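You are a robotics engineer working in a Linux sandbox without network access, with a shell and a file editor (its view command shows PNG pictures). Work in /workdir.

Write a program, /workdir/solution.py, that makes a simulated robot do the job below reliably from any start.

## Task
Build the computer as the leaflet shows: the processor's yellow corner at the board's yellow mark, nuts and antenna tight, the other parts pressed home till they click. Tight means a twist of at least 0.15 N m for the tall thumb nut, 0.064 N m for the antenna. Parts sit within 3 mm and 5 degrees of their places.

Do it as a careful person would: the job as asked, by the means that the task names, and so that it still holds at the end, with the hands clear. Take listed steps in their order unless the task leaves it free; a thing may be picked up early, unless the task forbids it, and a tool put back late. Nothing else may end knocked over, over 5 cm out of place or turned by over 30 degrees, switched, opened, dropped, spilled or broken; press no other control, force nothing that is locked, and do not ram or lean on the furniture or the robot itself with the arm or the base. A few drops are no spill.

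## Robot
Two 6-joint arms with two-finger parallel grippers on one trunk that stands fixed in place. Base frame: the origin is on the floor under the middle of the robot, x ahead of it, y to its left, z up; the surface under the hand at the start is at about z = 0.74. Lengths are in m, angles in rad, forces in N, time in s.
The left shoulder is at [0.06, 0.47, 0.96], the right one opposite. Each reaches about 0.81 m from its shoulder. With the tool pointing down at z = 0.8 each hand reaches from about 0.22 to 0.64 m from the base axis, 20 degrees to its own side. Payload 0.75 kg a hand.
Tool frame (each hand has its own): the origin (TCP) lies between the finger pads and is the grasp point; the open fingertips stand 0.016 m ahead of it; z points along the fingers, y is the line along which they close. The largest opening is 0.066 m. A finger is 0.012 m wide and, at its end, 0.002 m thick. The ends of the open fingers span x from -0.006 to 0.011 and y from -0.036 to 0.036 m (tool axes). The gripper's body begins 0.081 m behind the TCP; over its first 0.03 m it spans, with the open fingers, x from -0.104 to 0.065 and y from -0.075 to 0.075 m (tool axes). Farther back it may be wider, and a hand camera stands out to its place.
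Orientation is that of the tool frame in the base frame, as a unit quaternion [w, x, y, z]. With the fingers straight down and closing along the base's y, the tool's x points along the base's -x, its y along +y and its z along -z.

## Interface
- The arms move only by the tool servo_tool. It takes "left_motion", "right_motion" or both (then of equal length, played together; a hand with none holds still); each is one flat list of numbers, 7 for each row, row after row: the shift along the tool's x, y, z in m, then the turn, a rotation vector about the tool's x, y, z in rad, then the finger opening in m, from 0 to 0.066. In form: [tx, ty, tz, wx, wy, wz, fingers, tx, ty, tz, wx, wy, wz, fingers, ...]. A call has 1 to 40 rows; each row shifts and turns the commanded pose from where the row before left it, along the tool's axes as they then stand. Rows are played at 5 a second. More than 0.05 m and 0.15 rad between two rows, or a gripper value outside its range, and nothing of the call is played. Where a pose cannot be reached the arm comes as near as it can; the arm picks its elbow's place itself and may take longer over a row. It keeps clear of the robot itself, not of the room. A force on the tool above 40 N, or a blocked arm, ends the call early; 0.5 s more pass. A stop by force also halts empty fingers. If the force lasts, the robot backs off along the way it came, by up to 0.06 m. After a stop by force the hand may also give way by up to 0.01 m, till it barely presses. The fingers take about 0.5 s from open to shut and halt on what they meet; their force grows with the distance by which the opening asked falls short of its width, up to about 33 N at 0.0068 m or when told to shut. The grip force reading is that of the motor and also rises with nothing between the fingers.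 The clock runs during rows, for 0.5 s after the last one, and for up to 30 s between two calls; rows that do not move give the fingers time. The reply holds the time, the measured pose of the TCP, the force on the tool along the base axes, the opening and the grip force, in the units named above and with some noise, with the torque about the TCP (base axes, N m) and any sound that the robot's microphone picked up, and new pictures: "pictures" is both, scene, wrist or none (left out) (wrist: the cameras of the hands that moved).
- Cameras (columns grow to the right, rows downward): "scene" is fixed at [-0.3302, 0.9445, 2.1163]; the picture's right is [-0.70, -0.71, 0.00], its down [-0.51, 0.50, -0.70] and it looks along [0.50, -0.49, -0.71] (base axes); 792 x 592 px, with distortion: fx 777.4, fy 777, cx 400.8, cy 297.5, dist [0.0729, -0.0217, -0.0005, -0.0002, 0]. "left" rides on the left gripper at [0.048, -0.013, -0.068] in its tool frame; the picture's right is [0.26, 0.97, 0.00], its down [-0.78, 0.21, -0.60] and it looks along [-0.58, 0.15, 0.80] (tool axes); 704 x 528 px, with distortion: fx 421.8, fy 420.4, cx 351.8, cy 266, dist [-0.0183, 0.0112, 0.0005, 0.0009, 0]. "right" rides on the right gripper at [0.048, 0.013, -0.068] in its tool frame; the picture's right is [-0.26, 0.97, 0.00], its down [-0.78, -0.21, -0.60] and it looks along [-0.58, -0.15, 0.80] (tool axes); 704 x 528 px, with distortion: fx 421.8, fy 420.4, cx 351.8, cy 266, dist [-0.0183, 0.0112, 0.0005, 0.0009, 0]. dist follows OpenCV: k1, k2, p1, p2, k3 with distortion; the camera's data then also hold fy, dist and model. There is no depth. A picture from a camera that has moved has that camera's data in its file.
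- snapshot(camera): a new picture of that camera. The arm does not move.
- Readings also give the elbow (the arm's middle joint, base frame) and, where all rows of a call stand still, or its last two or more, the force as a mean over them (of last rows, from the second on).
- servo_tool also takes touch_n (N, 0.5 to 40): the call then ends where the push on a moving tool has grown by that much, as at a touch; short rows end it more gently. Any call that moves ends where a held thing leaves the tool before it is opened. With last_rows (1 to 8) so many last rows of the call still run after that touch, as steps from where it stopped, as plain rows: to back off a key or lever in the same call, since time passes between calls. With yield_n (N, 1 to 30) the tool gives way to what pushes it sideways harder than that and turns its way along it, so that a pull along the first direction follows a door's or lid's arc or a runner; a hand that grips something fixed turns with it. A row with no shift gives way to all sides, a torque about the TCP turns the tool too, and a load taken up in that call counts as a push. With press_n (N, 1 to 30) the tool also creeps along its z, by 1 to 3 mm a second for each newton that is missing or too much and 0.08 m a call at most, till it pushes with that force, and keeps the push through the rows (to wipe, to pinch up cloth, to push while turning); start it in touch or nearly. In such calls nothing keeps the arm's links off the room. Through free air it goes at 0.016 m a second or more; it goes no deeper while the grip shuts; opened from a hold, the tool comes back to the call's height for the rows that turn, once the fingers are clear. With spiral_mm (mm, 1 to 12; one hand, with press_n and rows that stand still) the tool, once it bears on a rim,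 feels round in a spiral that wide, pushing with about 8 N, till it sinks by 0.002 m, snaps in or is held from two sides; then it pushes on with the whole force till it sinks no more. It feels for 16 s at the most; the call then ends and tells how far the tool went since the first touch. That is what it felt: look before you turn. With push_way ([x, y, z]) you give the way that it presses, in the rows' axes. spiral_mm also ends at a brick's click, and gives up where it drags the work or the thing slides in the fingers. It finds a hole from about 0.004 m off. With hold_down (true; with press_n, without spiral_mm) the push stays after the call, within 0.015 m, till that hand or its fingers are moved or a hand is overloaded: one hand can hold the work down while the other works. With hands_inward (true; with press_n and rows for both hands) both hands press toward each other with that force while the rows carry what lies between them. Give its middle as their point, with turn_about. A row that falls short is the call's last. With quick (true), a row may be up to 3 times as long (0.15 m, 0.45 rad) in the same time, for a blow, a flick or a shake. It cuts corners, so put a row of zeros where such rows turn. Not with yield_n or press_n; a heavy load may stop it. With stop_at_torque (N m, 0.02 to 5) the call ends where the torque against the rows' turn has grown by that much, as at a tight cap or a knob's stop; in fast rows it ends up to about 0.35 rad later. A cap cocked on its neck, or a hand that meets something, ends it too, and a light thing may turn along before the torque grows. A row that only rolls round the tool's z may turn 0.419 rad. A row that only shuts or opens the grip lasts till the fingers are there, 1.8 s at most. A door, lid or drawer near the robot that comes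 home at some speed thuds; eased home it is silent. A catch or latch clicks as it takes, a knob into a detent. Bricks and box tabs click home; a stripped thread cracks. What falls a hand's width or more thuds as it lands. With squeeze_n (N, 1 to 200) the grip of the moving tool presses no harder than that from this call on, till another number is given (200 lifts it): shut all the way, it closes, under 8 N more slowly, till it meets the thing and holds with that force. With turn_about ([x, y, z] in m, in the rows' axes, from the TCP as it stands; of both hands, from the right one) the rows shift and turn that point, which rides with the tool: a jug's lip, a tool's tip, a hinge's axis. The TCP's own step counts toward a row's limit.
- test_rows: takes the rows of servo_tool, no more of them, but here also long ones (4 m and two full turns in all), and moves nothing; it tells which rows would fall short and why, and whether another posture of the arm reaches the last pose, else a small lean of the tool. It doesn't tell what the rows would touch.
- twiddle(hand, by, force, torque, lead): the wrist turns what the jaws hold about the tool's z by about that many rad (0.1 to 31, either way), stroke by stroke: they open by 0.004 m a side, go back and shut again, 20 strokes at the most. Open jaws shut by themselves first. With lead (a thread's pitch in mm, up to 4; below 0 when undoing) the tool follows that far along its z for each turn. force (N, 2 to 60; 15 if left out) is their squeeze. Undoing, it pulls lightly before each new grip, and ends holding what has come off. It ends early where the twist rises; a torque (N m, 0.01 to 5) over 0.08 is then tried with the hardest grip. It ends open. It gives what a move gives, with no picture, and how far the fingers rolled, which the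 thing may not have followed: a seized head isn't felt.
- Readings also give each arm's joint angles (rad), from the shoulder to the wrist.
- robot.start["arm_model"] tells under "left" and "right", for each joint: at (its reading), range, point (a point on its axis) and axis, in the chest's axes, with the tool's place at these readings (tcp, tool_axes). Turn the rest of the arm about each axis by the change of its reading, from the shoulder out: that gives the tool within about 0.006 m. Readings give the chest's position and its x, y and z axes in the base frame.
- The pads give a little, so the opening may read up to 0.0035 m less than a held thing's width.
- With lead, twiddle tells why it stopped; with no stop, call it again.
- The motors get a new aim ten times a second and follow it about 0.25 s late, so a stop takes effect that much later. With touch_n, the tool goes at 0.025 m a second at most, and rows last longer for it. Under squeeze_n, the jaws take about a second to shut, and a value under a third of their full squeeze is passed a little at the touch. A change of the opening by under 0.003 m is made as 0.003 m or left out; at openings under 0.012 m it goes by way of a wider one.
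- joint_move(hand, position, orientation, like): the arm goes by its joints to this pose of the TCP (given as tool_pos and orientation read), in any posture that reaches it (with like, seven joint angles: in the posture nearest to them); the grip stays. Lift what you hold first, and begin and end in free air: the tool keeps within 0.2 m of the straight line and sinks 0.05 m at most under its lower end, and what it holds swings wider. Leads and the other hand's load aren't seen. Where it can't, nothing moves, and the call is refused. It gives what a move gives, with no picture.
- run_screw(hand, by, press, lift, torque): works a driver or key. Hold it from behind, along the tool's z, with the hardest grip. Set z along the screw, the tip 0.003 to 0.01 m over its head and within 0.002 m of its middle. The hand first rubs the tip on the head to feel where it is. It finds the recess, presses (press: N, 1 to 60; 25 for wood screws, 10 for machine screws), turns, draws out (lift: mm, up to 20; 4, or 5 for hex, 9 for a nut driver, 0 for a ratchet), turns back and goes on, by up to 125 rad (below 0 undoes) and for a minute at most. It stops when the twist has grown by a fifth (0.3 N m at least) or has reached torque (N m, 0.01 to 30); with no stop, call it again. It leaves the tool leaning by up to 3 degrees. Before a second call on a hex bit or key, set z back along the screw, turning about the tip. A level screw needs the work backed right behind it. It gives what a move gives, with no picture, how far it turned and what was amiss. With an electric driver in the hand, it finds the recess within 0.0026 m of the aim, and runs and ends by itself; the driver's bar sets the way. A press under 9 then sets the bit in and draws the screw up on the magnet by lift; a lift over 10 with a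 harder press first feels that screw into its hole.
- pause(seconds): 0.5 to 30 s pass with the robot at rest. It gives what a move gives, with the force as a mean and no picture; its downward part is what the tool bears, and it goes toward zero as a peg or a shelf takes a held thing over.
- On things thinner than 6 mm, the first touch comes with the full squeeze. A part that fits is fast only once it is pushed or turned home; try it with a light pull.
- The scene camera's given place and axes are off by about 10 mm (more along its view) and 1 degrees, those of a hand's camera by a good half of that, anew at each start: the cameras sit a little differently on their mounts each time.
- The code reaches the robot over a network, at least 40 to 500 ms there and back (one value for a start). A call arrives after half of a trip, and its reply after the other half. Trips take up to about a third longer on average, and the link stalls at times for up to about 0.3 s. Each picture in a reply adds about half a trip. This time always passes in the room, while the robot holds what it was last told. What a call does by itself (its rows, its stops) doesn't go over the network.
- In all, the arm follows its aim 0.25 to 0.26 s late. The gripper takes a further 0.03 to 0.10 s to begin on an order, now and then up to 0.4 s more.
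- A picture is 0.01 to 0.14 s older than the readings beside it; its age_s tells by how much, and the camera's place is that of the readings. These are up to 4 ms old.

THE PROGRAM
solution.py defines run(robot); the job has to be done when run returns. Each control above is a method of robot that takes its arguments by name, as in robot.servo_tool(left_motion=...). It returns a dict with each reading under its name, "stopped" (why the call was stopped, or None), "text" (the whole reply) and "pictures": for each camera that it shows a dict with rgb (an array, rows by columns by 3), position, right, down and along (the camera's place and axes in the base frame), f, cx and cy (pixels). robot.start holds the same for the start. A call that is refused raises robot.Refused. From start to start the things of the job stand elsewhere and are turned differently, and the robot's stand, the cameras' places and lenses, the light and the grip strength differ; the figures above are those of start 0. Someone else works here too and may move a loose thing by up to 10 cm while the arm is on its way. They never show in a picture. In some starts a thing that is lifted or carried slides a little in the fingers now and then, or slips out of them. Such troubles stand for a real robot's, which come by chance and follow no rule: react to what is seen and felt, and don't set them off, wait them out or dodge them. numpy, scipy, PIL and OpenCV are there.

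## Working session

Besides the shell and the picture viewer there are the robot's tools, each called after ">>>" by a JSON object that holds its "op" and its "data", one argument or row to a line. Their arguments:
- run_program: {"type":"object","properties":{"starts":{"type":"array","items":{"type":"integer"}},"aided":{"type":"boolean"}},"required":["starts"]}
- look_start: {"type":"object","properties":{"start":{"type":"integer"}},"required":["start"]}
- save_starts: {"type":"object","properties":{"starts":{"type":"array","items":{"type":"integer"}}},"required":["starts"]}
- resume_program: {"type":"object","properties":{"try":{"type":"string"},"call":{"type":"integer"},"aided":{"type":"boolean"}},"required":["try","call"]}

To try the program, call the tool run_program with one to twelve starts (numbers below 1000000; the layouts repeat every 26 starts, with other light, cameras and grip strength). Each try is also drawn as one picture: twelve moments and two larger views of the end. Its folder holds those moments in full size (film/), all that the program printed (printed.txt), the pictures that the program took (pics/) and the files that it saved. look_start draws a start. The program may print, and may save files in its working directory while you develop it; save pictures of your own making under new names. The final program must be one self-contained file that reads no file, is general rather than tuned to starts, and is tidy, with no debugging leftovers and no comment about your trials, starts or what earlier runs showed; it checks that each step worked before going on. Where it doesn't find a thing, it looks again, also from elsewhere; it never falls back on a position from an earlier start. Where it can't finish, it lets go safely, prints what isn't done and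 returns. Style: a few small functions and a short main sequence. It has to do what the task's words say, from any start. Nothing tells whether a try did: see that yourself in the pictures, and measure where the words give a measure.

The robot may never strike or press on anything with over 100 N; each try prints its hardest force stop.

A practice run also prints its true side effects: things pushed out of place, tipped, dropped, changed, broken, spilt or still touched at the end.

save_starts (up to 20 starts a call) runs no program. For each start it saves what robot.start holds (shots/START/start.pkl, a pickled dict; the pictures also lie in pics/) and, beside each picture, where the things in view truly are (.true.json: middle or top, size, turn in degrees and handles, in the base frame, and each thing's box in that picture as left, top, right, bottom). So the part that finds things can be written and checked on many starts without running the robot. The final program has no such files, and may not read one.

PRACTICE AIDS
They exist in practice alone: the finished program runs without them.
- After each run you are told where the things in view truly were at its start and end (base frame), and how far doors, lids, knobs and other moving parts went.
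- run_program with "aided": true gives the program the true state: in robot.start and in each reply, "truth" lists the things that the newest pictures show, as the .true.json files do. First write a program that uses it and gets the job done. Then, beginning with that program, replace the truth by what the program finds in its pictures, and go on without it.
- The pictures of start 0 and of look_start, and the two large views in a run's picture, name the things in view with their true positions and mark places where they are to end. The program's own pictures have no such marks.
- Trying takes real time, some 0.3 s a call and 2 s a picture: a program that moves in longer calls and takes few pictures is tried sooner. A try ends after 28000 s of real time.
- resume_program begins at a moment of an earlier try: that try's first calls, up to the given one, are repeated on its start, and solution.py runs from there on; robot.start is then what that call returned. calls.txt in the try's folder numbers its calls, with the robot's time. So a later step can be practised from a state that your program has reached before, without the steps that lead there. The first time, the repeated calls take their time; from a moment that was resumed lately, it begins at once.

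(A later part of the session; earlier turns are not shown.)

```bash
cd /workdir && cat src/d_* src/e_*
```

```text
# ---------------------------------------------------------------- seeing

CHROMA = 2.0 * np.eye(3) - 1.0 / 3


class View:
    """One picture without its distortion. T is the camera's pose in the base frame."""

    def __init__(self, picture, T, gain=1.0, camera=None):
        self.T, self.camera = T, camera
        self.f, self.c = np.array([picture["f"], picture["fy"]]), np.array([picture["cx"], picture["cy"]])
        K = np.array([[self.f[0], 0, self.c[0]], [0, self.f[1], self.c[1]], [0, 0, 1]])
        self.size = np.array(picture["rgb"].shape[1::-1])
        maps = cv2.initUndistortRectifyMap(K, np.array(picture["dist"], float), None, K, tuple(self.size), cv2.CV_32F)
        rgb = cv2.remap(np.float32(picture["rgb"]), *maps, cv2.INTER_CUBIC, borderMode=cv2.BORDER_REPLICATE)
        self.rgb = np.float32(rgb * gain)
        self.blurs = {}

    def blurred(self, sigma):
        if sigma not in self.blurs:
            self.blurs[sigma] = cv2.GaussianBlur(self.rgb, (0, 0), sigma) @ np.float32(CHROMA)
        return self.blurs[sigma]

    def sample(self, pixels, sigma):
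        flat = np.float32(pixels.reshape(len(pixels), -1, 2))
        colours = cv2.remap(self.blurred(sigma), flat, None, cv2.INTER_LINEAR, borderMode=cv2.BORDER_REPLICATE)
        return colours.reshape(*pixels.shape[:-1], 3)

    def pixels(self, points):
        """Where points given in the camera's axes appear."""
        return points[..., :2] / np.maximum(points[..., 2:], 1e-3) * self.f + self.c

    def rays(self, pixels):
        return np.c_[(pixels - self.c) / self.f, np.ones(len(pixels))]

    def ground(self, pixels, height):
        """Where pixels lie on a level plane that far above the table."""
        rays = self.rays(pixels) @ self.T[:3, :3].T
        return self.T[:3, 3] + rays * ((TABLE_Z + height - self.T[2, 3]) / np.minimum(rays[:, 2], -1e-3))[:, None]

    def inside(self, pixels, margin=4):
        return np.all((pixels > margin) & (pixels < self.size - 1 - margin), -1)


def render(view, scene, pixels):
    """Nearness (1 / depth), colour and owner of what `scene`, pairs of shape and pose, shows at pixels."""
    rays = view.rays(pixels)
    near, owner = np.zeros(len(rays)), np.full(len(rays), -1)
    colour = np.tile(np.array(TABLE, float), (len(rays), 1))
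    u, v = np.ascontiguousarray(pixels.T)
    for index, (shape, T) in enumerate(scene):
        C = inv(view.T) @ T
        eye, corners = inv(C)[:3, 3], apply(C, shape.corners)
        seen = view.pixels(corners)
        low, high = np.minimum.reduceat(seen, shape.first_corner), np.maximum.reduceat(seen, shape.first_corner)
        shown = np.maximum.reduceat(corners[:, 2], shape.first_corner) > 0
        shown &= np.all((high > pixels.min(0)) & (low < pixels.max(0)), 1)
        for k in np.flatnonzero(shown):
            solid = shape.solids[k]
            mine = np.flatnonzero((u > low[k, 0]) & (u < high[k, 0]) & (v > low[k, 1]) & (v < high[k, 1]))
            room = solid.offsets - solid.normals @ eye
            front = room < 0
            if not len(mine) or not front.any():
                continue
            w = (solid.normals @ C[:3, :3].T / room[:, None]) @ rays[mine].T
            enter = w[front].min(0)
            hit = enter > np.maximum(w[~front].max(0), near[mine])
            up = (solid.normals[front] @ T[2, :3])[w[front][:, hit].argmin(0)]
            near[mine[hit]], owner[mine[hit]] = enter[hit], index
            colour[mine[hit]] = solid.colour * (0.68 + 0.32 * np.maximum(up, -0.5))[:, None]
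    return near, colour, owner


class Edges:
    """Points on the visible edges of the first body of a scene, with the step in colour expected across them."""

    def __init__(self, view, scene, spacing=4.0, most=900, margin=4):
        shape, T = scene[0]
        C = inv(view.T) @ T
        facing = (shape.offsets < shape.normals @ inv(C)[:3, 3])[shape.edge_faces].sum(1)
        ends = apply(C, shape.edges)
        ids = np.flatnonzero((facing > 0) & (facing <= shape.looks))
        depth = np.maximum(ends[ids, :, 2].mean(1), 0.04)
        length = norm(ends[ids, 1] - ends[ids, 0], axis=1) / depth * view.f[0]
        count = np.clip(np.round(length / spacing), length > 1.5, 150).astype(int)
        along = (np.arange(count.sum()) - np.repeat(np.cumsum(count) - count, count) + 0.5) / np.repeat(count, count)
        ids = np.repeat(ids, count)
        way = ends[ids, 1] - ends[ids, 0]
        points = ends[ids, 0] + way * along[:, None]
        pixels = view.pixels(points)
        tangent = view.pixels(points + way * 1e-3) - pixels
        across = tangent[:, ::-1] * (-1, 1) / (norm(tangent, axis=1)[:, None] + 1e-12)
        keep = np.flatnonzero((points[:, 2] > 0.015) & view.inside(pixels, margin))
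        step = np.zeros((len(points), 3))
        if len(keep):
            p, a = pixels[keep], across[keep]
            near, colour, owner = render(view, scene, np.r_[p, p + 1.2 * a, p - 1.2 * a])
            near, colour, owner = near.reshape(3, -1), colour.reshape(3, -1, 3), owner.reshape(3, -1)
            step[keep] = (colour[1] - colour[2]) @ CHROMA
            clear = (near[0] * (points[keep, 2] - 0.2 * MM) < 1) & np.any(owner[1:] == 0, 0)
            keep = keep[clear & (norm(step[keep], axis=1) > 0.15 * colour[1:].mean((0, 2)) + 12)]
        if len(keep) > most:
            keep = keep[np.linspace(0, len(keep) - 1, most).astype(int)]
        self.points, self.across, self.step = apply(inv(C), points[keep]), across[keep], step[keep]
        self.ids, self.along, self.count = ids[keep], along[keep], len(keep)

    def response(self, change):
        """How well changes in colour (edge points first, colour last) agree with the expected steps."""
        size = norm(self.step, axis=1)
        along = np.einsum("n...c,nc->n...", change, np.float32(self.step / size[:, None]))
        agreement = along / (np.sqrt(np.einsum("...c,...c", change, change)) + 4)
        return (along.T / size).T * np.abs(agreement)

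    def flow(self, view, C):
        """Pixels of the points with the body at C in the camera's axes, and their change per twist."""
        points = apply(C, self.points)
        n = self.across * view.f / points[:, 2:]
        pull = np.c_[n, -np.sum(n * points[:, :2], 1) / points[:, 2]] @ C[:3, :3]
        return view.pixels(points), np.c_[pull, np.cross(self.points, pull)]

    def match(self, view, pixels, reach):
        """Distance across each edge to the best step in the picture, and how good that step is."""
        offsets = np.arange(-reach - 1.5, reach + 1.6, 0.5)
        line = view.sample(pixels[:, None] + self.across[:, None] * offsets[:, None], 0.7)
        offsets, score = offsets[2:-2], self.response(line[:, 4:] - line[:, :-4])
        left, middle, right = score[:, :-2], score[:, 1:-1], score[:, 2:]
        peaks = np.clip(middle / 0.22, 0, 1) * (middle >= left) * (middle > right)
        best = np.argmax((peaks + 0.3 * middle * (peaks > 0)) * np.exp(-0.5 * (offsets[1:-1] / reach) ** 2), 1)
        left, middle, right, peaks = [a[np.arange(self.count), best] for a in (left, middle, right, peaks)]
        fine = 0.25 * (left - right) / np.minimum(left - 2 * middle + right, -1e-6)
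        return offsets[1:-1][best] + np.clip(fine, -0.25, 0.25), peaks * view.inside(pixels)


def search(view, scene, freedom):
    """The pose, within the spread `freedom` about its present one, at which the first body's edges fit best."""
    T, rng = scene[0][1], np.random.default_rng(0)
    edges = Edges(view, scene, 5.0, 220, -30)
    if edges.count < 10:
        return T
    C = inv(view.T) @ T
    sways, ways = np.linalg.svd(edges.flow(view, C)[1] @ freedom / np.sqrt(edges.count), full_matrices=False)[1:]
    if norm(sways) < 1.2:
        return T
    freedom, pool, scale, width = freedom @ ways.T, np.zeros((1, 6)), np.ones(6), np.clip(norm(sways) / 3, 1.0, 12)
    tries = 12000 if sways[2] > 12 else 1200
    while True:
        pool = np.r_[pool, pool[rng.integers(len(pool), size=tries)] + rng.normal(size=(tries, 6)) * scale * (sways > 0.5)]
        twists = pool @ freedom.T
        turned = C[:3, :3] @ Rotation.from_rotvec(twists[:, 3:]).as_matrix()
        points = (edges.points @ turned.reshape(-1, 3).T).reshape(edges.count, -1, 3) + apply(C, twists[:, :3])
        pixels, across = view.pixels(points), edges.across[:, None] * max(width, 1.2)
        sigma = max(0.7, round(width * 0.6))
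        change = view.sample(pixels + across, sigma) - view.sample(pixels - across, sigma)
        score = np.clip(edges.response(change) / 0.4, -0.3, 1).mean(0) - 0.003 * np.sum(pool ** 2, 1)
        pool = pool[np.argsort(-score)[:20]]
        if width < 0.9:
            return moved(T, freedom @ pool[0])
        scale = np.minimum(0.6, 1.2 * width / (sways + 1e-6))
        width, tries = width * 0.65, np.clip(tries // 2, 400, 2000)


def refine(view, scene, freedom, prior):
    """Fits the first body of the scene, which may leave `prior` by the twist freedom @ u with u ~ N(0, 1).

    Gives the share of its edge points that fit, their number, u and the covariance of u.
    """
    u = np.linalg.solve(freedom, twist_of(inv(prior) @ scene[0][1]))
    for step, reach in enumerate((4, 2.5, 1.5, 1.5)):
        edges = Edges(view, scene) if step % 2 == 0 else edges
        if not edges.count:
            return 0.0, 0, u, np.eye(6)
        pixels, flow = edges.flow(view, inv(view.T) @ scene[0][1])
        (distance, good), J, du = edges.match(view, pixels, reach), flow @ freedom, 0 * u
        for _ in range(6):
            weight = 0.5 * good / (1 + ((distance - J @ du) / (0.45 * reach)) ** 2) ** 2
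            normal = J.T @ (J * weight[:, None]) + np.eye(6)
            du = np.linalg.solve(normal, J.T @ (weight * distance) - u)
        u = u + du
        scene[0] = (scene[0][0], moved(prior, freedom @ u))
    return np.mean(good * (np.abs(distance) < 1.2)), edges.count, u, np.linalg.inv(normal)


def hues(rgb):
    """Colours in units in which about 1 is a clear difference, whatever the shade."""
    total = rgb.sum(-1) + 60
    return np.stack([np.log(total) / 0.4, (rgb[..., 0] - rgb[..., 1]) / total / 0.05, (rgb[..., 1] - rgb[..., 2]) / total / 0.05], -1)


def likeness(seen, expected):
    size = 1 + 0.2 * norm(expected[..., 1:], axis=-1)
    return np.exp(-0.5 * np.sum((seen - expected) ** 2, -1) / size ** 2)


def stencil(view, shape, T):
    """Points (in its own axes) that show a shape and the table round it, their hues and their weights."""
    corners = view.pixels(apply(inv(view.T) @ T, shape.corners))
    low, high = corners.min(0), corners.max(0)
    grid = np.stack(np.meshgrid(*np.linspace(low - 0.2 * (high - low), high + 0.2 * (high - low), 22).T), -1).reshape(-1, 2)
    near, colour, owner = render(view, [(shape, T)], grid)
    on = owner == 0
    points = np.where(on[:, None], apply(view.T, view.rays(grid) / np.maximum(near, 1e-3)[:, None]), view.ground(grid, 0))
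    round_it = cv2.dilate(np.uint8(on).reshape(22, 22), np.ones((5, 5))).ravel() > on
    kind = np.unique(np.round(hues(colour) / 2), axis=0, return_inverse=True)[1].ravel()
    weight = on / np.sqrt(np.bincount(kind)[kind])
    weight = 0.7 * weight / max(weight.sum(), 1e-9) + 0.3 * round_it / max(round_it.sum(), 1)
    keep = np.flatnonzero(weight)[::2]
    return apply(inv(T), points[keep]), hues(colour[keep]), weight[keep] / weight[keep].sum()


def spot(view, shape, yaws, scene, count=3):
    """The likeliest poses of a shape on the table by the colours of a picture, where `scene` hides nothing."""
    step = np.clip(np.min((shape.high - shape.low)[:2]) / 7, 4 * MM, 16 * MM)
    places = np.stack(np.meshgrid(np.arange(0.2, 0.9, step), np.arange(-0.7, 0.7, step), TABLE_Z), -1).reshape(-1, 3)
    pixels = view.pixels(apply(inv(view.T), places + (shape.high + shape.low) * Z / 2))
    places, pixels = places[view.inside(pixels)], pixels[view.inside(pixels)]
    colours = hues(cv2.GaussianBlur(view.rgb, (0, 0), 1.0))
    busy = cv2.dilate(np.uint8(likeness(colours, hues(np.array(TABLE))) < 0.6), np.ones((7, 7)))
    places = places[busy[tuple(np.int32(pixels).T[::-1])] > 0]
    grid = np.stack(np.meshgrid(*[np.arange(0, n, 4.0) for n in view.size]), -1)
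    free = render(view, scene, grid.reshape(-1, 2))[2].reshape(grid.shape[:2]) < 0
    colours[..., 0] += 99 * (cv2.resize(np.uint8(free), tuple(view.size), interpolation=cv2.INTER_NEAREST) == 0)
    cells, found = np.unique(np.round(places / 0.25), axis=0, return_inverse=True)[1].ravel(), []
    for here in (places[cells == k] for k in np.unique(cells)):
        for yaw in yaws:
            points, expected, weight = stencil(view, shape, on_table(*here.mean(0)[:2], yaw))
            pixels = view.pixels(apply(inv(view.T), points @ rot(Z * yaw).T) + (here @ view.T[:3, :3])[:, None])
            seen = cv2.remap(colours, np.float32(pixels), None, cv2.INTER_NEAREST, borderValue=99)
            score = (likeness(seen, np.float32(expected)) + 0.35 * (seen[..., 0] > 90)) @ weight
            found += [(score[k], *here[k, :2], yaw) for k in np.argsort(-score)[:30]]
    best = []
    for score, x, y, yaw in sorted(found, reverse=True):
        if len(best) < count and all(norm((x, y) - T[:2, 3]) > 4 * step or abs(wrap(yaw - yaw_of(T))) > 1 for _, T in best):
            best.append((score, on_table(x, y, yaw)))
    return best


# ---------------------------------------------------------------- what is known, and how well

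def planar(mm, degrees):
    return spread(np.array([mm, mm, 0]), np.array([0, 0, degrees]))


class Body:
    """Something rigid whose pose `local` in the frame of its parent is estimated."""

    def __init__(self, world, name, solids=None):
        self.world, self.name, self.shape = world, name, solids and Shape(solids)
        self.parent = self.local = None
        self.slots = slice(len(world.cov), len(world.cov) + 6)
        world.cov = np.pad(world.cov, (0, 6))
        world.bodies.append(self)

    def put(self, parent, local, doubt):
        self.parent, self.local = parent, local
        self.world.cov[self.slots], self.world.cov[:, self.slots] = 0, 0
        self.loosen(doubt)

    def loosen(self, doubt):
        self.world.cov[self.slots, self.slots] += doubt @ doubt.T

    def doubts(self):
        """By how much it may have moved since it was last seen: as a rule, and at worst."""
        return [spread(0, 0)]

    def correct(self, change):
        self.local = moved(self.local, change)

    def known(self):
        return self.local is not None and (self.parent is None or self.parent.known())

    def pose(self):
        return self.parent.pose() @ self.local if self.parent else self.local

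    def jacobian(self):
        """Its twist, in its own axes, for a change of the whole estimate."""
        J = adjoint(inv(self.local)) @ self.parent.jacobian() if self.parent else np.zeros((6, len(self.world.cov)))
        J[:, self.slots] += np.eye(6)
        return J

    def family(self):
        """The body and what stands in it or is held by it."""
        return [self] + [b for b in self.world.bodies if b.parent is self and b.shape and b.local is not None]

    def whole(self):
        return Shape(self.shape.solids + [s.placed(b.local) for b in self.family()[1:] for s in b.shape.solids])


class World:
    """A Kalman filter over the poses of all things, the arms' joint errors and the cameras' mounts."""

    def __init__(self):
        self.bodies, self.cov = [], np.zeros((0, 0))

    def scene(self, without=()):
        return [(b.shape, b.pose()) for b in self.bodies if b.shape and b.known() and b not in without]

    def estimate(self):
        return self.cov.copy(), [dict(vars(b)) for b in self.bodies]

    def restore(self, estimate):
        self.cov = estimate[0].copy()
        for body, state in zip(self.bodies, estimate[1]):
            vars(body).update(state)

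    def measure(self, view, body, least):
        """Searches a picture for a body; gives the share of its edges that fit, and learns from them if it is at least `least`."""
        view.T, T = view.camera.pose(), body.pose()
        scene = [(body.whole(), T)] + self.scene(body.family())
        J = body.jacobian() - adjoint(inv(T) @ view.T) @ view.camera.jacobian()
        freedom = np.linalg.cholesky(J @ self.cov @ J.T + spread(0.1, 0.04) ** 2)
        scene[0] = (scene[0][0], search(view, scene, freedom))
        share, count, u, left = refine(view, scene, freedom, T)
        DEBUG(view, scene, body, share, count, u)
        share *= count >= 20 and norm(u) < 6
        if share >= least:
            gain = np.linalg.solve(freedom, J @ self.cov).T
            self.cov = self.cov - gain @ (np.eye(6) - left) @ gain.T
            for b in self.bodies:
                if b.local is not None:
                    b.correct(gain[b.slots] @ u)
        return share

    def fit(self, body, *views, doubts=None, least=0.35):
        """Fits a body to pictures of one moment, allowing for the least doubt that explains them; gives the best share, or 0."""
        before = after = self.estimate()
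        best = [0.0]
        for doubt in doubts or body.doubts():
            if np.mean(best) < 0.65:
                body.loosen(doubt)
                shares = [self.measure(view, body, least) for view in views]
                if max(shares) >= least and np.mean(shares) > 1.15 * np.mean(best):
                    best, after = shares, self.estimate()
                self.restore(before)
        self.restore(after)
        return max(best)
```

```bash
cd /workdir && cat src/f_* src/g_*
```

```text
# ---------------------------------------------------------------- the arms

UPPER, FORE, PALM = np.array([0.05955, 0, 0.3]), 0.3, 0.1997
LIMITS = np.array([[-2.9, -1.7, 0.52, -2.9, 0.25, -2.98], [2.9, 1.2, 2.9, 2.9, 2.14, 2.98]])
LAG = np.array([[-0.7, -26, -1.5, -1, -0.5, 0], [0.7, 5, 1.5, 1, 0.5, 0]]) * 1e-3
STIFFNESS = np.array([280, 220, 450, 23, 107, 15])
MOUNT = spread(np.array([4.5, 4.5, 8]), 0.5)
OPEN, EMPTY = 0.066, 0.0005


def links(shoulder, q):
    """The tool's pose, and a point and the axis of each joint."""
    R, p, points, axes = np.eye(3), shoulder, [], []
    for axis, angle, reach in zip((Z, Y, Y, X, Y, X), q - (0, 0, np.pi / 2, 0, 0, 0), (0 * X, UPPER, FORE * X, 0 * X, 0 * X, PALM * X)):
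        points.append(p)
        axes.append(R @ axis)
        R = R @ rot(axis * angle)
        p = p + R @ reach
    return pose(R @ rot(Y * np.pi / 2), p), np.array(points), np.array(axes)


def joints(shoulder, T):
    """The joint angles for a pose of the tool; those of the stretched arm where it is too far."""
    w, upper = T[:3, 3] - PALM * T[:3, 2] - shoulder, norm(UPPER)
    bend = np.arccos(np.clip((w @ w - upper ** 2 - FORE ** 2) / (2 * upper * FORE), -1, 1))
    lean = np.arctan2(norm(w[:2]), w[2]) - np.arctan2(FORE * np.sin(bend), upper + FORE * np.cos(bend))
    waist, crook = np.arctan2(w[1], w[0]), np.arctan2(UPPER[0], UPPER[2])
    M = (rot(Z * waist) @ rot(Y * (lean + bend - np.pi / 2))).T @ T[:3, :3] @ rot(-Y * np.pi / 2)
    return np.array([waist, lean - crook, bend + crook, np.arctan2(M[1, 0], -M[2, 0]), np.arccos(np.clip(M[0, 0], -1, 1)),
                     np.arctan2(M[0, 1], M[0, 2])])


def pointing(heading, tilt=0.0):
    """A tool that points down, leaning by `tilt` toward `heading`, with its camera on the side away from there."""
    return turn(Z, heading) @ turn(Y, np.pi - tilt)


def camera_pose(picture):
    axes = np.array([picture["right"], picture["down"], picture["along"]]).T
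    return pose(Rotation.from_matrix(axes).as_matrix(), picture["position"])


class Arm(Body):
    """`q` are the joint readings, `errors` what they are off by, and `lag` how far the command is ahead of them."""

    def __init__(self, world, side):
        self.stand = Body(world, side)
        self.stand.put(None, np.eye(4), spread(1.5, 0.02))
        super().__init__(world, side, hand(OPEN))
        start, self.sign = world.robot.start, 1 if side == "left" else -1
        self.shoulder = np.add(start["chest position"], start["arm_model"][side]["point"][1])
        self.errors, self.lag, self.q, self.gap, self.grip = np.zeros(6), LAG.mean(0), None, OPEN, OPEN
        self.put(self.stand, np.eye(4), np.diag([1, 1, 1, 3.5, 2.5, 3.5]) * DEG)
        self.read(start)
        self.camera = Body(world, side)
        self.camera.put(self, inv(self.pose()) @ camera_pose(start["pictures"][side]), MOUNT)

    def read(self, reply):
        q = np.array(reply[self.name + "_joint angles"])[[0, 1, 3, 4, 5, 6]] * np.where([1, 0, 0, 1, 0, 1], -self.sign, 1)
        T = links(self.shoulder, q)[0]
        q = q + np.linalg.pinv(self.rates(q)[:3]) @ apply(inv(T), reply[self.name + "_tool_pos"])
        if self.q is not None:
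            self.loosen(np.eye(6) * 0.05 * DEG * np.sqrt(np.abs(q - self.q).max()))
            self.lag = self.lag + self.q - q
        self.q, self.force = q, np.array(reply[self.name + "_ft_force"])
        if abs(reply[self.name + "_finger_gap"] - self.gap) > 0.15 * MM:
            self.gap = reply[self.name + "_finger_gap"]
            self.shape = Shape(hand(self.gap))

    def rates(self, q):
        """The tool's twist, in its own axes, for a turn of each joint."""
        T, points, axes = links(self.shoulder, q)
        return np.c_[np.cross(axes, T[:3, 3] - points) @ T[:3, :3], axes @ T[:3, :3]].T

    def pose(self, q=None):
        return self.stand.local @ links(self.shoulder, (self.q if q is None else q) + self.errors)[0]

    def jacobian(self):
        J = adjoint(inv(self.pose()) @ self.stand.local) @ self.stand.jacobian()
        J[:, self.slots] = self.rates(self.q + self.errors)
        return J

    def correct(self, change):
        self.errors = self.errors + change

    def angles(self, T):
        return joints(self.shoulder, inv(self.stand.local) @ T) - self.errors

    def reaches(self, T, spare=0.0):
        q = self.angles(T)
        return bool(np.all((q > LIMITS[0] + spare) & (q < LIMITS[1] - spare)))

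    def at(self, T, distance, angle):
        step = twist_of(inv(self.pose()) @ T)
        return norm(step[:3]) < distance and norm(step[3:]) < angle

    def play(self, path=(), rest=0, wiggle=0.0, touching=False, **options):
        """Commands the joint angles of a path one after another, then stands still for `rest` rows.

        The robot leaves out tiny changes of its aim; a wiggle of the wrist makes it take them up.
        """
        aims, q = [self.q + self.lag, *path], self.q
        if wiggle:
            aims += [aims[-1] + np.eye(6)[5] * wiggle, aims[-1]]
        poses = [links(self.shoulder, aim)[0] for aim in aims]
        steps = [twist_of(inv(a) @ b) for a, b in zip(poses, poses[1:])] + [np.zeros(6)] * rest
        for aim in aims:
            q = np.clip(q, aim - LAG[1], aim - LAG[0])
        for first in range(0, len(steps), 40):
            rows = [float(v) for step in steps[first:first + 40] for v in (*step, self.grip)]
            reply = self.world.call("servo_tool", **{self.name + "_motion": rows}, **options)
            reply["stopped"] = reply["stopped"] or "out of reach" in reply["text"]
            if reply["stopped"]:
                self.lag = np.zeros(6)
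                return reply
        self.lag = aims[-1] - (self.q if touching or not len(path) else q)
        return reply

    def rows_to(self, stops, pace=0.04, load=0.0):
        """The commands that lead through stops (joint angles), each joint ahead by what its friction and load cost."""
        path, q, aim = [], self.q, self.q + self.lag
        for stop in stops:
            lag = np.where(np.abs(stop - q) < 0.001, np.clip(aim - q, *LAG), np.where(stop > q, LAG[1], LAG[0]))
            goal = np.clip(stop + load + lag, *LIMITS)
            poses = [links(self.shoulder, aim + (goal - aim) * k / 8)[0] for k in range(9)]
            longest = max(np.max(norm(twist_of(inv(a) @ b).reshape(2, 3), axis=1) / (pace, 0.135)) for a, b in zip(poses, poses[1:]))
            path += list(np.linspace(aim, goal, int(8 * longest) + 2)[1:])
            q, aim = stop, goal
        return path

    def line(self, target, spacing):
        T = self.pose()
        step = twist_of(inv(T) @ target)
        count = int(max(norm(step[:3]), norm(step[3:]) / 7) / spacing) + 1
        return [self.angles(moved(T, step * k / count)) for k in range(1, count + 1)]

    def glide(self, target, pace=0.012):
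        """Moves the tool along a straight line."""
        if self.play(self.rows_to(self.line(target, pace), 1.5 * pace))["stopped"]:
            raise Failed("something has stopped the " + self.name + " hand")

    def haul(self, target, spacing):
        """Takes a load along a straight line; the command runs ahead by as much as the arm has fallen behind."""
        load = np.zeros(6)
        for stop in self.line(target, spacing):
            for _ in range(4):
                if self.play(self.rows_to([stop], 0.005, load), rest=1, touching=True)["stopped"] or self.gap < EMPTY:
                    return
                load += stop - self.q
                st("haul", self)
                if self.at(self.pose(stop), 0.005, 0.06):
                    break

    def bear(self, target, force=0.0, point=(0, 0, 0), pace=3 * MM, **options):
        """Heads for a pose against whatever is in the way, pushing down on `point` (tool axes) with a further force."""
        push = -force * self.pose()[2, :3]
        load = self.rates(self.q).T @ np.r_[push, np.cross(point, push)] / STIFFNESS
        self.loosen(np.eye(6) * 0.03 * DEG)
        return self.play(self.rows_to([self.angles(target)], pace, load), rest=3, touching=True, **options)

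    def feel_about(self, width):
        """Presses down and feels round for a way in. That shifts the command, which is then set back to where the arm is."""
        reply = self.play(rest=10, press_n=9, spiral_mm=width, push_way=[float(v) for v in -self.pose()[2, :3]])
        position, orientation, like = [reply[self.name + key] for key in ("_tool_pos", "_orientation", "_joint angles")]
        self.world.call("joint_move", hand=self.name, position=position, orientation=orientation, like=like)
        self.lag = np.zeros(6)

    def steer(self, target, point=(0, 0, 0), within=0.5 * MM, slack=1.5 * MM, tries=4):
        """Brings `point` (tool axes) to its place at the target pose, level `within` and in height within `slack`."""
        if not self.reaches(target, -0.15):
            raise Failed("the " + self.name + " arm does not reach its aim")
        if not self.at(target, 0.015, 0.2):
            self.glide(target, 0.006)
        for _ in range(tries):
            T = self.pose()
            there = apply(T, point)
            weigh = np.diag(1 / np.r_[within, within, slack, [0.8 * DEG, 0.8 * DEG, 0.6 * DEG]])
            error = weigh @ np.r_[apply(target, point) - there, rotvec(target @ inv(T))]
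            DEBUG_STEER(self, error / np.diag(weigh))
            if norm(error) < 1.2:
                return True
            J = weigh @ adjoint(shift(*-there) @ T) @ self.rates(self.q + self.errors)
            change = np.linalg.lstsq(J * (1, 0, 1, 1, 1, 1), error, rcond=1e-6)[0]
            if norm(J @ change - error) > 0.7:
                change = np.linalg.lstsq(J, error, rcond=1e-6)[0]
            self.play(self.rows_to([self.q + change * (0.6 if norm(error) < 3 else 0.9)]), wiggle=0.04)
        return False

    def roll(self, angle, step=0.4, **options):
        """Turns the last joint alone to that angle."""
        aim = self.q + self.lag
        return self.play(np.linspace(aim, np.r_[aim[:5], angle], int(abs(angle - aim[5]) / step) + 2)[1:], **options)

    def fingers(self, gap, **options):
        self.grip = float(np.clip(gap, 0, OPEN))
        return self.play(rest=3, **options)


# ---------------------------------------------------------------- getting about

def outline(shape, spacing=9 * MM):
    """Points along a shape's edges, no two of them in the same small cell."""
    count = np.int32(norm(shape.edges[:, 1] - shape.edges[:, 0], axis=1) / spacing) + 2
    points = np.concatenate([np.linspace(a, b, n) for (a, b), n in zip(shape.edges, count)])
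    return points[np.unique(np.round(points / (spacing / 2)), axis=0, return_index=True)[1]]


def bulk(arm, q, count=14):
    """Points on the line from the elbow by the wrist to the hand."""
    T, points, _ = links(arm.shoulder, q + arm.errors)
    return np.r_[np.linspace(points[2], points[4], count), np.linspace(points[4], apply(T, (0, 0, -0.1)), 4)]


class Clearance:
    """Tells how much room an arm's hand, and what it holds, would have at other joint angles."""

    def __init__(self, arm, without=(), gap=None):
        self.arm, self.other = arm, arm.world.other(arm)
        self.shape = arm.whole() if gap is None else Shape(hand(gap))
        self.points = outline(self.shape)
        self.scene = arm.world.scene([*arm.family(), *without])

    def __call__(self, q):
        T = self.arm.pose(q)
        points = apply(T, self.points)
        apart = norm(bulk(self.arm, q)[:, None] - bulk(self.other, self.other.q), axis=2).min() - 0.11
        least = min(points[:, 2].min() - TABLE_Z, apart, 0.04)
        for shape, place in self.scene:
            mine = apply(inv(place), points)
            near = np.all((mine > shape.low - least) & (mine < shape.high + least), 1) if least > 0 else ()
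            if np.any(near):
                least = min(least, shape.distance(mine[near]).min(), self.shape.distance(apply(inv(T) @ place, shape.corners)).min())
        return least


def raised(arm, q, height):
    """Joint angles with the tool at least that high, drawn toward the shoulder as far as that needs."""
    T = arm.pose(q)
    T[2, 3] = max(T[2, 3], height)
    for _ in range(40):
        if arm.angles(T)[2] > min(q[2] - 0.01, 0.75):
            break
        T[:2, 3] -= 0.01 * (T[:2, 3] - PALM * T[:2, 2] - arm.shoulder[:2])
    return arm.angles(T)


def route(arm, goal, margin=0.033):
    """The stops of the lowest way to the joint angles `goal` that leaves room."""
    room, start = Clearance(arm), arm.q
    ends, routes = (room(start), room(goal)), []
    for height in np.r_[0, np.arange(0.86, 1.13, 0.04)]:
        stops, spare = [start, raised(arm, start, height), raised(arm, goal, height), goal], []
        for a, b in zip(stops, stops[1:]):
            for q in np.linspace(a, b, int(np.abs(b - a).max() / 0.06) + 2)[1:]:
                away = [norm(arm.pose(q)[:3, 3] - arm.pose(end)[:3, 3]) for end in (start, goal)]
                spare.append(room(q) - min(margin, *(0.7 * e + 0.2 * d for e, d in zip(ends, away))))
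        routes.append((min(spare), stops))
        if min(spare) > 0:
            break
    spare, stops = max(routes, key=lambda route: route[0])
    DEBUG_SAY(arm.name, "travel", arm.pose(goal)[:3, 3], "spare", spare, len(routes))
    return [b for a, b in zip(stops, stops[1:]) if norm(b - a) > 1e-4] or [goal]


def travel(arm, target):
    """Goes to a pose in free air: slowly with a load at arm's length, and more slowly again if the arm is stopped on the way."""
    laden = len(arm.family()) > 1 and min(arm.q[2], arm.angles(target)[2]) < 1.15
    for pace in (0.015, 0.008, 0.005) if laden else (0.04, 0.015, 0.008):
        arm.play(arm.rows_to(route(arm, arm.angles(target)), pace), rest=1)
        if arm.at(target, 0.03, 0.15):
            return
    raise Failed("the " + arm.name + " arm does not get through")


def park(arm):
    place = shift(0.3, 0.46 * arm.sign, 1.02) @ pointing(0)
    if norm((place - arm.pose())[:3, 3]) > 0.03:
        travel(arm, place)
        arm.fingers(OPEN)


def viewpoint(arm, point, way, distance, roll=0.0):
    """The tool's pose that shows a point, above the fingers in the picture, from that far along the unit vector `way`."""
    ray = arm.camera.local[:3, :3] @ (0, -0.3, 1) / norm((0, -0.3, 1))
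    heading, tilt = np.arctan2(-way[1], -way[0]), np.arccos(way[2])
    R = pointing(heading, tilt)[:3, :3] @ rot(Z * roll) @ rot(np.cross(ray, Z) * np.arccos(ray[2]) / norm(ray[:2]))
    return pose(R, point + way * distance - R @ arm.camera.local[:3, 3])


def direction(heading, elevation):
    return np.array([np.cos(heading) * np.cos(elevation), np.sin(heading) * np.cos(elevation), np.sin(elevation)])


def lookouts(arm, point, distances, elevations):
    """Poses of the tool, within reach and with room round them, whose camera shows a point."""
    room, home = Clearance(arm), np.arctan2(*(arm.shoulder - point)[1::-1])
    for distance, elevation, swing, roll in itertools.product(distances, elevations, (0, 30, -30, 60, -60), (0, 80, -80)):
        T = viewpoint(arm, point, direction(home + swing * DEG, elevation * DEG), distance, roll * DEG)
        if T[0, 3] > 0.2 and arm.reaches(T, 0.12) and room(arm.angles(T)) > 0.035:
            yield T


def watch(arm, body, place, skip=0):
    """Brings an arm's camera to where it shows much of a body that will be at `place`, and of the board."""
    desk = arm.world
    view, scene = copy.copy(desk.lenses[arm.camera]), [(body.shape, place)] + desk.scene([body, arm])

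    def worth(T):
        view.T = T @ arm.camera.local
        edges = Edges(view, scene + [(arm.shape, T)], 8.0)
        return np.sqrt(abs(np.linalg.det(edges.across.T @ edges.across)))

    poses = list(lookouts(arm, place[:3, 3] + Z * 0.01, (0.2, 0.28), (30, 48)))
    DEBUG_SAY("watch", len(poses))
    if poses:
        travel(arm, sorted(poses, key=worth, reverse=True)[skip % len(poses)])
```

```bash
cd /workdir && cat src/h_* src/i_*
```

```text
# ---------------------------------------------------------------- the desk and what is on it

class Failed(Exception):
    pass


class Hopeless(Exception):
    pass


class Lost(Failed):
    """A thing is not where it was thought to be."""

    def __init__(self, thing):
        super().__init__("I have lost the " + thing.name)
        self.thing = thing.guises[0]


class Thing(Body):
    """Something on the table that `arm` deals with, gripped `height` mm over its foot; it looks the same `turns` ways round."""

    def __init__(self, desk, name, solids, arm, turns=2, height=5):
        super().__init__(desk, name, solids)
        self.arm, self.turns, self.home, self.guises = arm, turns, None, [self]
        self.height = height * MM
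        self.section = np.concatenate([s.corners for s in solids if s.corners[:, 2].max() > self.height])
        self.width = np.ptp(self.section, axis=0)[:2].min()

    def root(self):
        """The rack or board that it stands in, or else itself."""
        return self.parent if isinstance(self.parent, Thing) else self

    def summit(self):
        """The height of its highest point, or of what stands in it."""
        return apply(self.pose(), self.whole().corners)[:, 2].max()

    def doubts(self):
        if self.parent is self.arm:
            slight, slid = spread(np.array([4, 2, 4]), np.array([4, 7, 4])) / 10, spread(np.array([4, 0.5, 5]), np.array([1.5, 9, 1.5]))
            return [adjoint(inv(self.local)) @ doubt for doubt in (slight, slid)]
        return [planar(0.4, 0.2), planar(10, 5)] if self.parent is self.world.top else [spread(0.4, 0.7), spread(2.5, 4)]


class Part(Thing):
    """It goes to `seat` on the board, `depth` mm into it, where it clicks, lies loose or is screwed on with `twist`."""

    def __init__(self, desk, name, solids, arm, seat, depth, height, turns=2, rack=None, rest=(0, 0, 0), twist=0.0, clicks=True):
        super().__init__(desk, name, solids, arm, turns, height)
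        self.seat, self.depth = shift(*np.multiply(seat[:3], MM)) @ turn(Z, seat[3] * DEG), depth * MM
        self.twist, self.clicks, self.done = twist, clicks and not twist, False
        self.origin, self.mounts = None, 0
        if rack:
            self.put(rack, shift(*np.multiply(rest[:3], MM)) @ turn(Z, rest[3] * DEG), spread(0.3, 0.4))


class Fallen(Thing):
    """Stands in for a part for as long as that lies on its side, at the pose `lie`."""

    def __init__(self, part, lie):
        super().__init__(part.world, part.name, [solid.placed(lie) for solid in part.shape.solids], part.arm, 1, 3)
        self.part, self.lie, self.guises = part, lie, part.guises
        self.guises.append(self)

    def known(self):
        return self.part.parent is self and super().known()

    def put(self, parent, local, doubt):
        super().put(parent, local, doubt)
        self.part.put(self, self.lie, spread(0.1, 0.1))


def kit(desk):
    """The racks, and the parts in the order of the leaflet."""
    left, right = desk.arms
    racks = chip_rack, sticks, drives, plugs, cards = [
        Thing(desk, "processor stand", pedestal(), left, 1, 2), Thing(desk, "memory rack", memory_rack(), left, 1),
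        Thing(desk, "drive rack", drive_rack(), right), Thing(desk, "holder", holder(), right, 1), Thing(desk, "card rack", card_rack(), right, 1)]
    parts = [Part(desk, "processor", processor(), left, (0, 0, 22.8, 0), 3, 2.9, 1, chip_rack, (0, 0, 16, 0), clicks=False),
             Part(desk, "cooler", cooler(), left, (0, 0, 29, 0), 14, 14, clicks=False),
             *[Part(desk, "thumb nut", nut(), left, (x, 0, 33, 0), 10, 27, 0, twist=0.15) for x in (STUD, -STUD)],
             Part(desk, "fan", fan(), left, (0, 0, 57, 0), 1, 4, 4)]
    for name, colour, slot_y, rack_y in (("white", WHITE, -58, -19), ("white", WHITE, 58, 57), ("red", RED, -81, -57), ("red", RED, 81, 19)):
        parts.append(Part(desk, name + " memory stick", memory(colour), left, (-2, slot_y, PCB, 0), 7, 21, 2, sticks, (0, rack_y, 5, 0)))
    parts += [Part(desk, "drive", drive(), right, (19.9, -151.4 + 15.5 * s, 10.6, 0), 22.3, 78, 2, drives, (0, 24 * s, 4, 0)) for s in (1, -1)]
    parts += [Part(desk, "flash stick", flash(), right, (-80.1, -155, 11, 0), 12, 32, 2, plugs, (0, 30, 4, 0)),
              Part(desk, "heat sink", heat_sink(), right, (-122, -96.1, PCB, 0), 2.6, 5),
              Part(desk, "antenna", antenna(), right, (-140.1, -155, 21, 0), 7, 40, 0, plugs, (0, -30, 15, 0), twist=0.064),
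              Part(desk, "graphics card", graphics_card(), right, (-90, 20, PCB, 0), 7, 52, 1, cards, (26, 0, 5, 0)),
              Part(desk, "sound card", sound_card(), right, (-150, 35, PCB, 0), 7, 32, 1, cards, (-36, 0, 5, 0))]
    for part in parts[2:4]:
        Fallen(part, shift(z=11.1 * MM) @ turn(Y, 81.3 * DEG) @ shift(z=-34.6 * MM))
    return racks, parts


class Desk(World):
    def __init__(self, robot):
        super().__init__()
        self.robot, self.arms, self.gains, self.lenses, self.clicked = robot, [], {}, {}, False
        self.top = Body(self, "table")
        self.top.put(None, np.eye(4), adjoint(on_table(0.5, 0, 0)) @ spread(np.array([0, 0, 0.7]), np.array([0.05, 0.05, 0])))
        Body(self, "robot", trunk()).put(None, np.eye(4), spread(0, 0))
        self.arms = self.left, self.right = Arm(self, "left"), Arm(self, "right")
        self.board = Thing(self, "board", board(), self.left, 1)
        self.racks, self.parts = kit(self)
        self.chip, self.chip_stand, self.holder = self.parts[0], self.racks[0], self.racks[3]

    def other(self, arm):
        return self.right if arm is self.left else self.left

    def call(self, name, **arguments):
        try:
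            reply = getattr(self.robot, name)(**arguments)
        except self.robot.Refused as error:
            raise Failed("a move was refused: " + str(error)) from error
        for arm in self.arms:
            arm.read(reply)
        self.clicked |= any(line.startswith("heard") and ("snap" in line or "click" in line) for line in reply["text"].splitlines())
        DEBUG_CALL(self, name, arguments, reply)
        for part in self.held():
            if part.arm.gap < max(part.width - 0.006, 0.002):
                part.put(self.top, part.pose(), planar(8, 8))
                raise Lost(part)
        return reply

    def held(self):
        return [part for part in self.parts if part.parent is part.arm]

    def standing(self):
        return [b for b in self.bodies if b.parent is self.top and b.known()]

    def views(self, *arms):
        """New pictures of these arms' cameras."""
        reply = self.call("servo_tool", pictures="wrist", **{arm.name + "_motion": [0.0] * 6 + [arm.grip] for arm in arms})
        return [self.view(arm.camera, reply) for arm in arms]

    def view(self, camera, reply):
        """A camera's picture, in colours scaled so that the table shows its usual one."""
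        picture = reply["pictures"][camera.name]
        view = View(picture, camera.pose(), self.gains.get(camera, 1.0), camera)
        if camera not in self.gains:
            pixels = np.stack(np.meshgrid(*[np.arange(4, n, 8) for n in view.size]), -1).reshape(-1, 2)
            x, y, _ = view.ground(pixels, 0).T
            colours = view.rgb[pixels[:, 1], pixels[:, 0]][(x > 0.2) & (x < 0.8) & (np.abs(y) < 0.65)]
            colours = colours[colours.sum(1) > 0.7 * np.percentile(colours.sum(1), 85)]
            self.gains[camera] = np.array(TABLE) / np.median(colours, 0)
            view.rgb *= np.float32(self.gains[camera])
        self.lenses[camera] = view
        return view


# ---------------------------------------------------------------- finding things

def sight(thing):
    """Fits a thing, and what it stands in, to a new picture of its arm's camera."""
    desk, root = thing.world, thing.root()
    view, = desk.views(thing.arm)
    share = desk.fit(root, view)
    if thing is not root:
        share += desk.fit(thing, view, doubts=thing.doubts()[:1 + int(share < 0.5)], least=0.5)
    if not share:
        raise Lost(root)


def apart(shape, T, other, place):
    """The gap between the footprints of two shapes; below zero where they overlap."""
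    gaps = []
    for a, b, between in ((shape, other, inv(T) @ place), (other, shape, inv(place) @ T)):
        corners = apply(between, b.corners)[:, :2]
        gaps += [*(corners.min(0) - a.high[:2]), *(a.low[:2] - corners.max(0))]
    return max(gaps)


def elbow_room(thing, T, but=None):
    return min([apart(thing.shape, T, b.shape, b.pose()) for b in thing.world.standing() if b not in (thing, but)], default=1.0)


def yellow_corner(view, chip):
    """The quarter turns that bring the processor's yellow corner to where a picture shows it."""
    quarters = [turn(Z, k * np.pi / 2) for k in range(4)]
    marks = np.array([apply(inv(view.camera.pose()) @ chip.pose() @ T, np.array([-11.5, 11.5, 6]) * MM) for T in quarters])
    DEBUG_SAY("yellow", view.sample(view.pixels(marks), 1.0) @ (1, 1, -2))
    return quarters[np.argmax(view.sample(view.pixels(marks), 1.0) @ (1, 1, -2))]


def guesses(view, thing):
    """Where a thing's colours show on the table: the guise, its parent and pose, the doubt of that, and how well the colours fit."""
    desk, scene = thing.world, thing.world.scene()
    for guise in thing.guises:
        shape, view.T = guise.whole(), view.camera.pose()
        for score, T in spot(view, shape, np.arange(0, 360 / (guise.turns or 360), 15) * DEG, scene, 4):
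            shown, whole = Edges(view, [(shape, T)] + scene), Edges(view, [(shape, T)], margin=-300)
            if score > 0.5 and elbow_room(guise, T) > -0.012 and shown.count > 0.7 * whole.count:
                yield guise, desk.top, T, planar(30 if thing is desk.board else 8, 8), score


def recognise(view, thing, haunts=()):
    """Searches a picture for a thing, at its haunts and wherever its colours show, and takes the place where its edges fit best."""
    desk, best = thing.world, 1.25
    before = after = desk.estimate()
    for guise, parent, local, doubt, score in [*[(thing, *haunt, 0.62) for haunt in haunts], *guesses(view, thing)]:
        guise.put(parent, local, doubt)
        share = desk.measure(view, guise, 0.55)
        DEBUG_SAY("recognise", thing.name, guise is thing, parent.name, share, float(score), local[:2, 3], round(yaw_of(local) / DEG))
        if share >= 0.55 and share + score > best:
            guise.home = guise.pose()
            best, after = share + score, desk.estimate()
        desk.restore(before)
    desk.restore(after)
    if thing.known() and thing in (desk.chip, desk.chip_stand):
        thing.put(thing.parent, thing.local @ yellow_corner(view, desk.chip), planar(8, 8) if thing.parent is desk.top else spread(2, 3))
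        desk.fit(thing, view)
        thing.home = thing.pose()


def overviews(arm, points):
    """Takes pictures of these places on the table from high up, then again from other angles, and fits what is known."""
    for distance, elevation, skip in ((0.36, 65, 0), (0.3, 55, 3), (0.3, 75, 5)):
        for x, y in points:
            poses = list(lookouts(arm, np.array([x, y, TABLE_Z]), [distance, distance - 0.04], [elevation, elevation - 12]))
            if poses:
                travel(arm, poses[skip % len(poses)])
                view, = arm.world.views(arm)
                for thing in arm.world.standing():
                    arm.world.fit(thing, view, doubts=[planar(0.4, 0.2)], least=0.55)
                yield view


def find(arm, things, points, haunts=()):
    for thing in things:
        thing.put(arm.world.top, None, spread(0, 0))
    for view in overviews(arm, points):
        for thing in things:
            if not thing.known():
                recognise(view, thing, haunts)
        if all(thing.known() for thing in things):
            return
    raise Hopeless("I cannot find the " + ", ".join(thing.name for thing in things if not thing.known()))


def find_again(thing):
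    """Searches round a thing's last place. A dropped part may be back where it was, or on the board; a moved rack's home moves along."""
    desk, last, home, haunts = thing.world, thing.pose(), thing.home, []
    arm, (x, y) = desk.other(thing.arm) if len(thing.arm.family()) > 1 else thing.arm, last[:2, 3]
    if isinstance(thing, Part) and thing.origin:
        below = inv(desk.board.pose()) @ on_table(x, y, yaw_of(last), (PCB + 4) * MM)
        haunts = [(*thing.origin, spread(3, 5)), (desk.board, thing.seat, spread(3, 5))]
        haunts += [(desk.board, below, spread(8, 8))] * bool(desk.board.shape.distance(below[None, :3, 3]) < 0.015)
    find(arm, [thing], [(x, y), (x - 0.08, y + 0.05), (x + 0.06, y - 0.05)], haunts)
    if not isinstance(thing, Part):
        thing.home = thing.local @ inv(last) @ home


def calibrate(arm):
    """Learns how a hand's camera sits from how it shows the fingers; starts anew where a second picture does not agree."""
    desk, mount = arm.world, arm.camera.local
    desk.fit(arm, desk.view(arm.camera, desk.robot.start))
    park(arm)
    arm.fingers(0.025)
    for least in (0.55, 0.6, 0.5, 0.35):
        if desk.fit(arm, *desk.views(arm)) > least:
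            return arm.fingers(OPEN)
        arm.camera.put(arm, mount, MOUNT)
        arm.roll(arm.q[5] + 0.6, rest=1)
    raise Hopeless("the " + arm.name + " camera does not show the fingers")


def survey(desk):
    """Learns what the joints are off by from the board, and where everything stands."""
    find(desk.left, [desk.board], [(0.55, 0.08), (0.45, 0.0), (0.65, 0.1)])
    for arm in desk.arms:
        list(itertools.islice(overviews(arm, [apply(desk.board.pose(), (-0.06, -0.03, 0))[:2]]), 3))
        things = [t for t in desk.racks + desk.parts if t.arm is arm and t.root() is t]
        points = [(0.45, 0.3), (0.68, 0.3), (0.58, 0.48), (0.35, 0.15)]
        find(arm, sorted(things, key=lambda thing: -thing.width), [(x, y * arm.sign) for x, y in points])
        park(arm)
```

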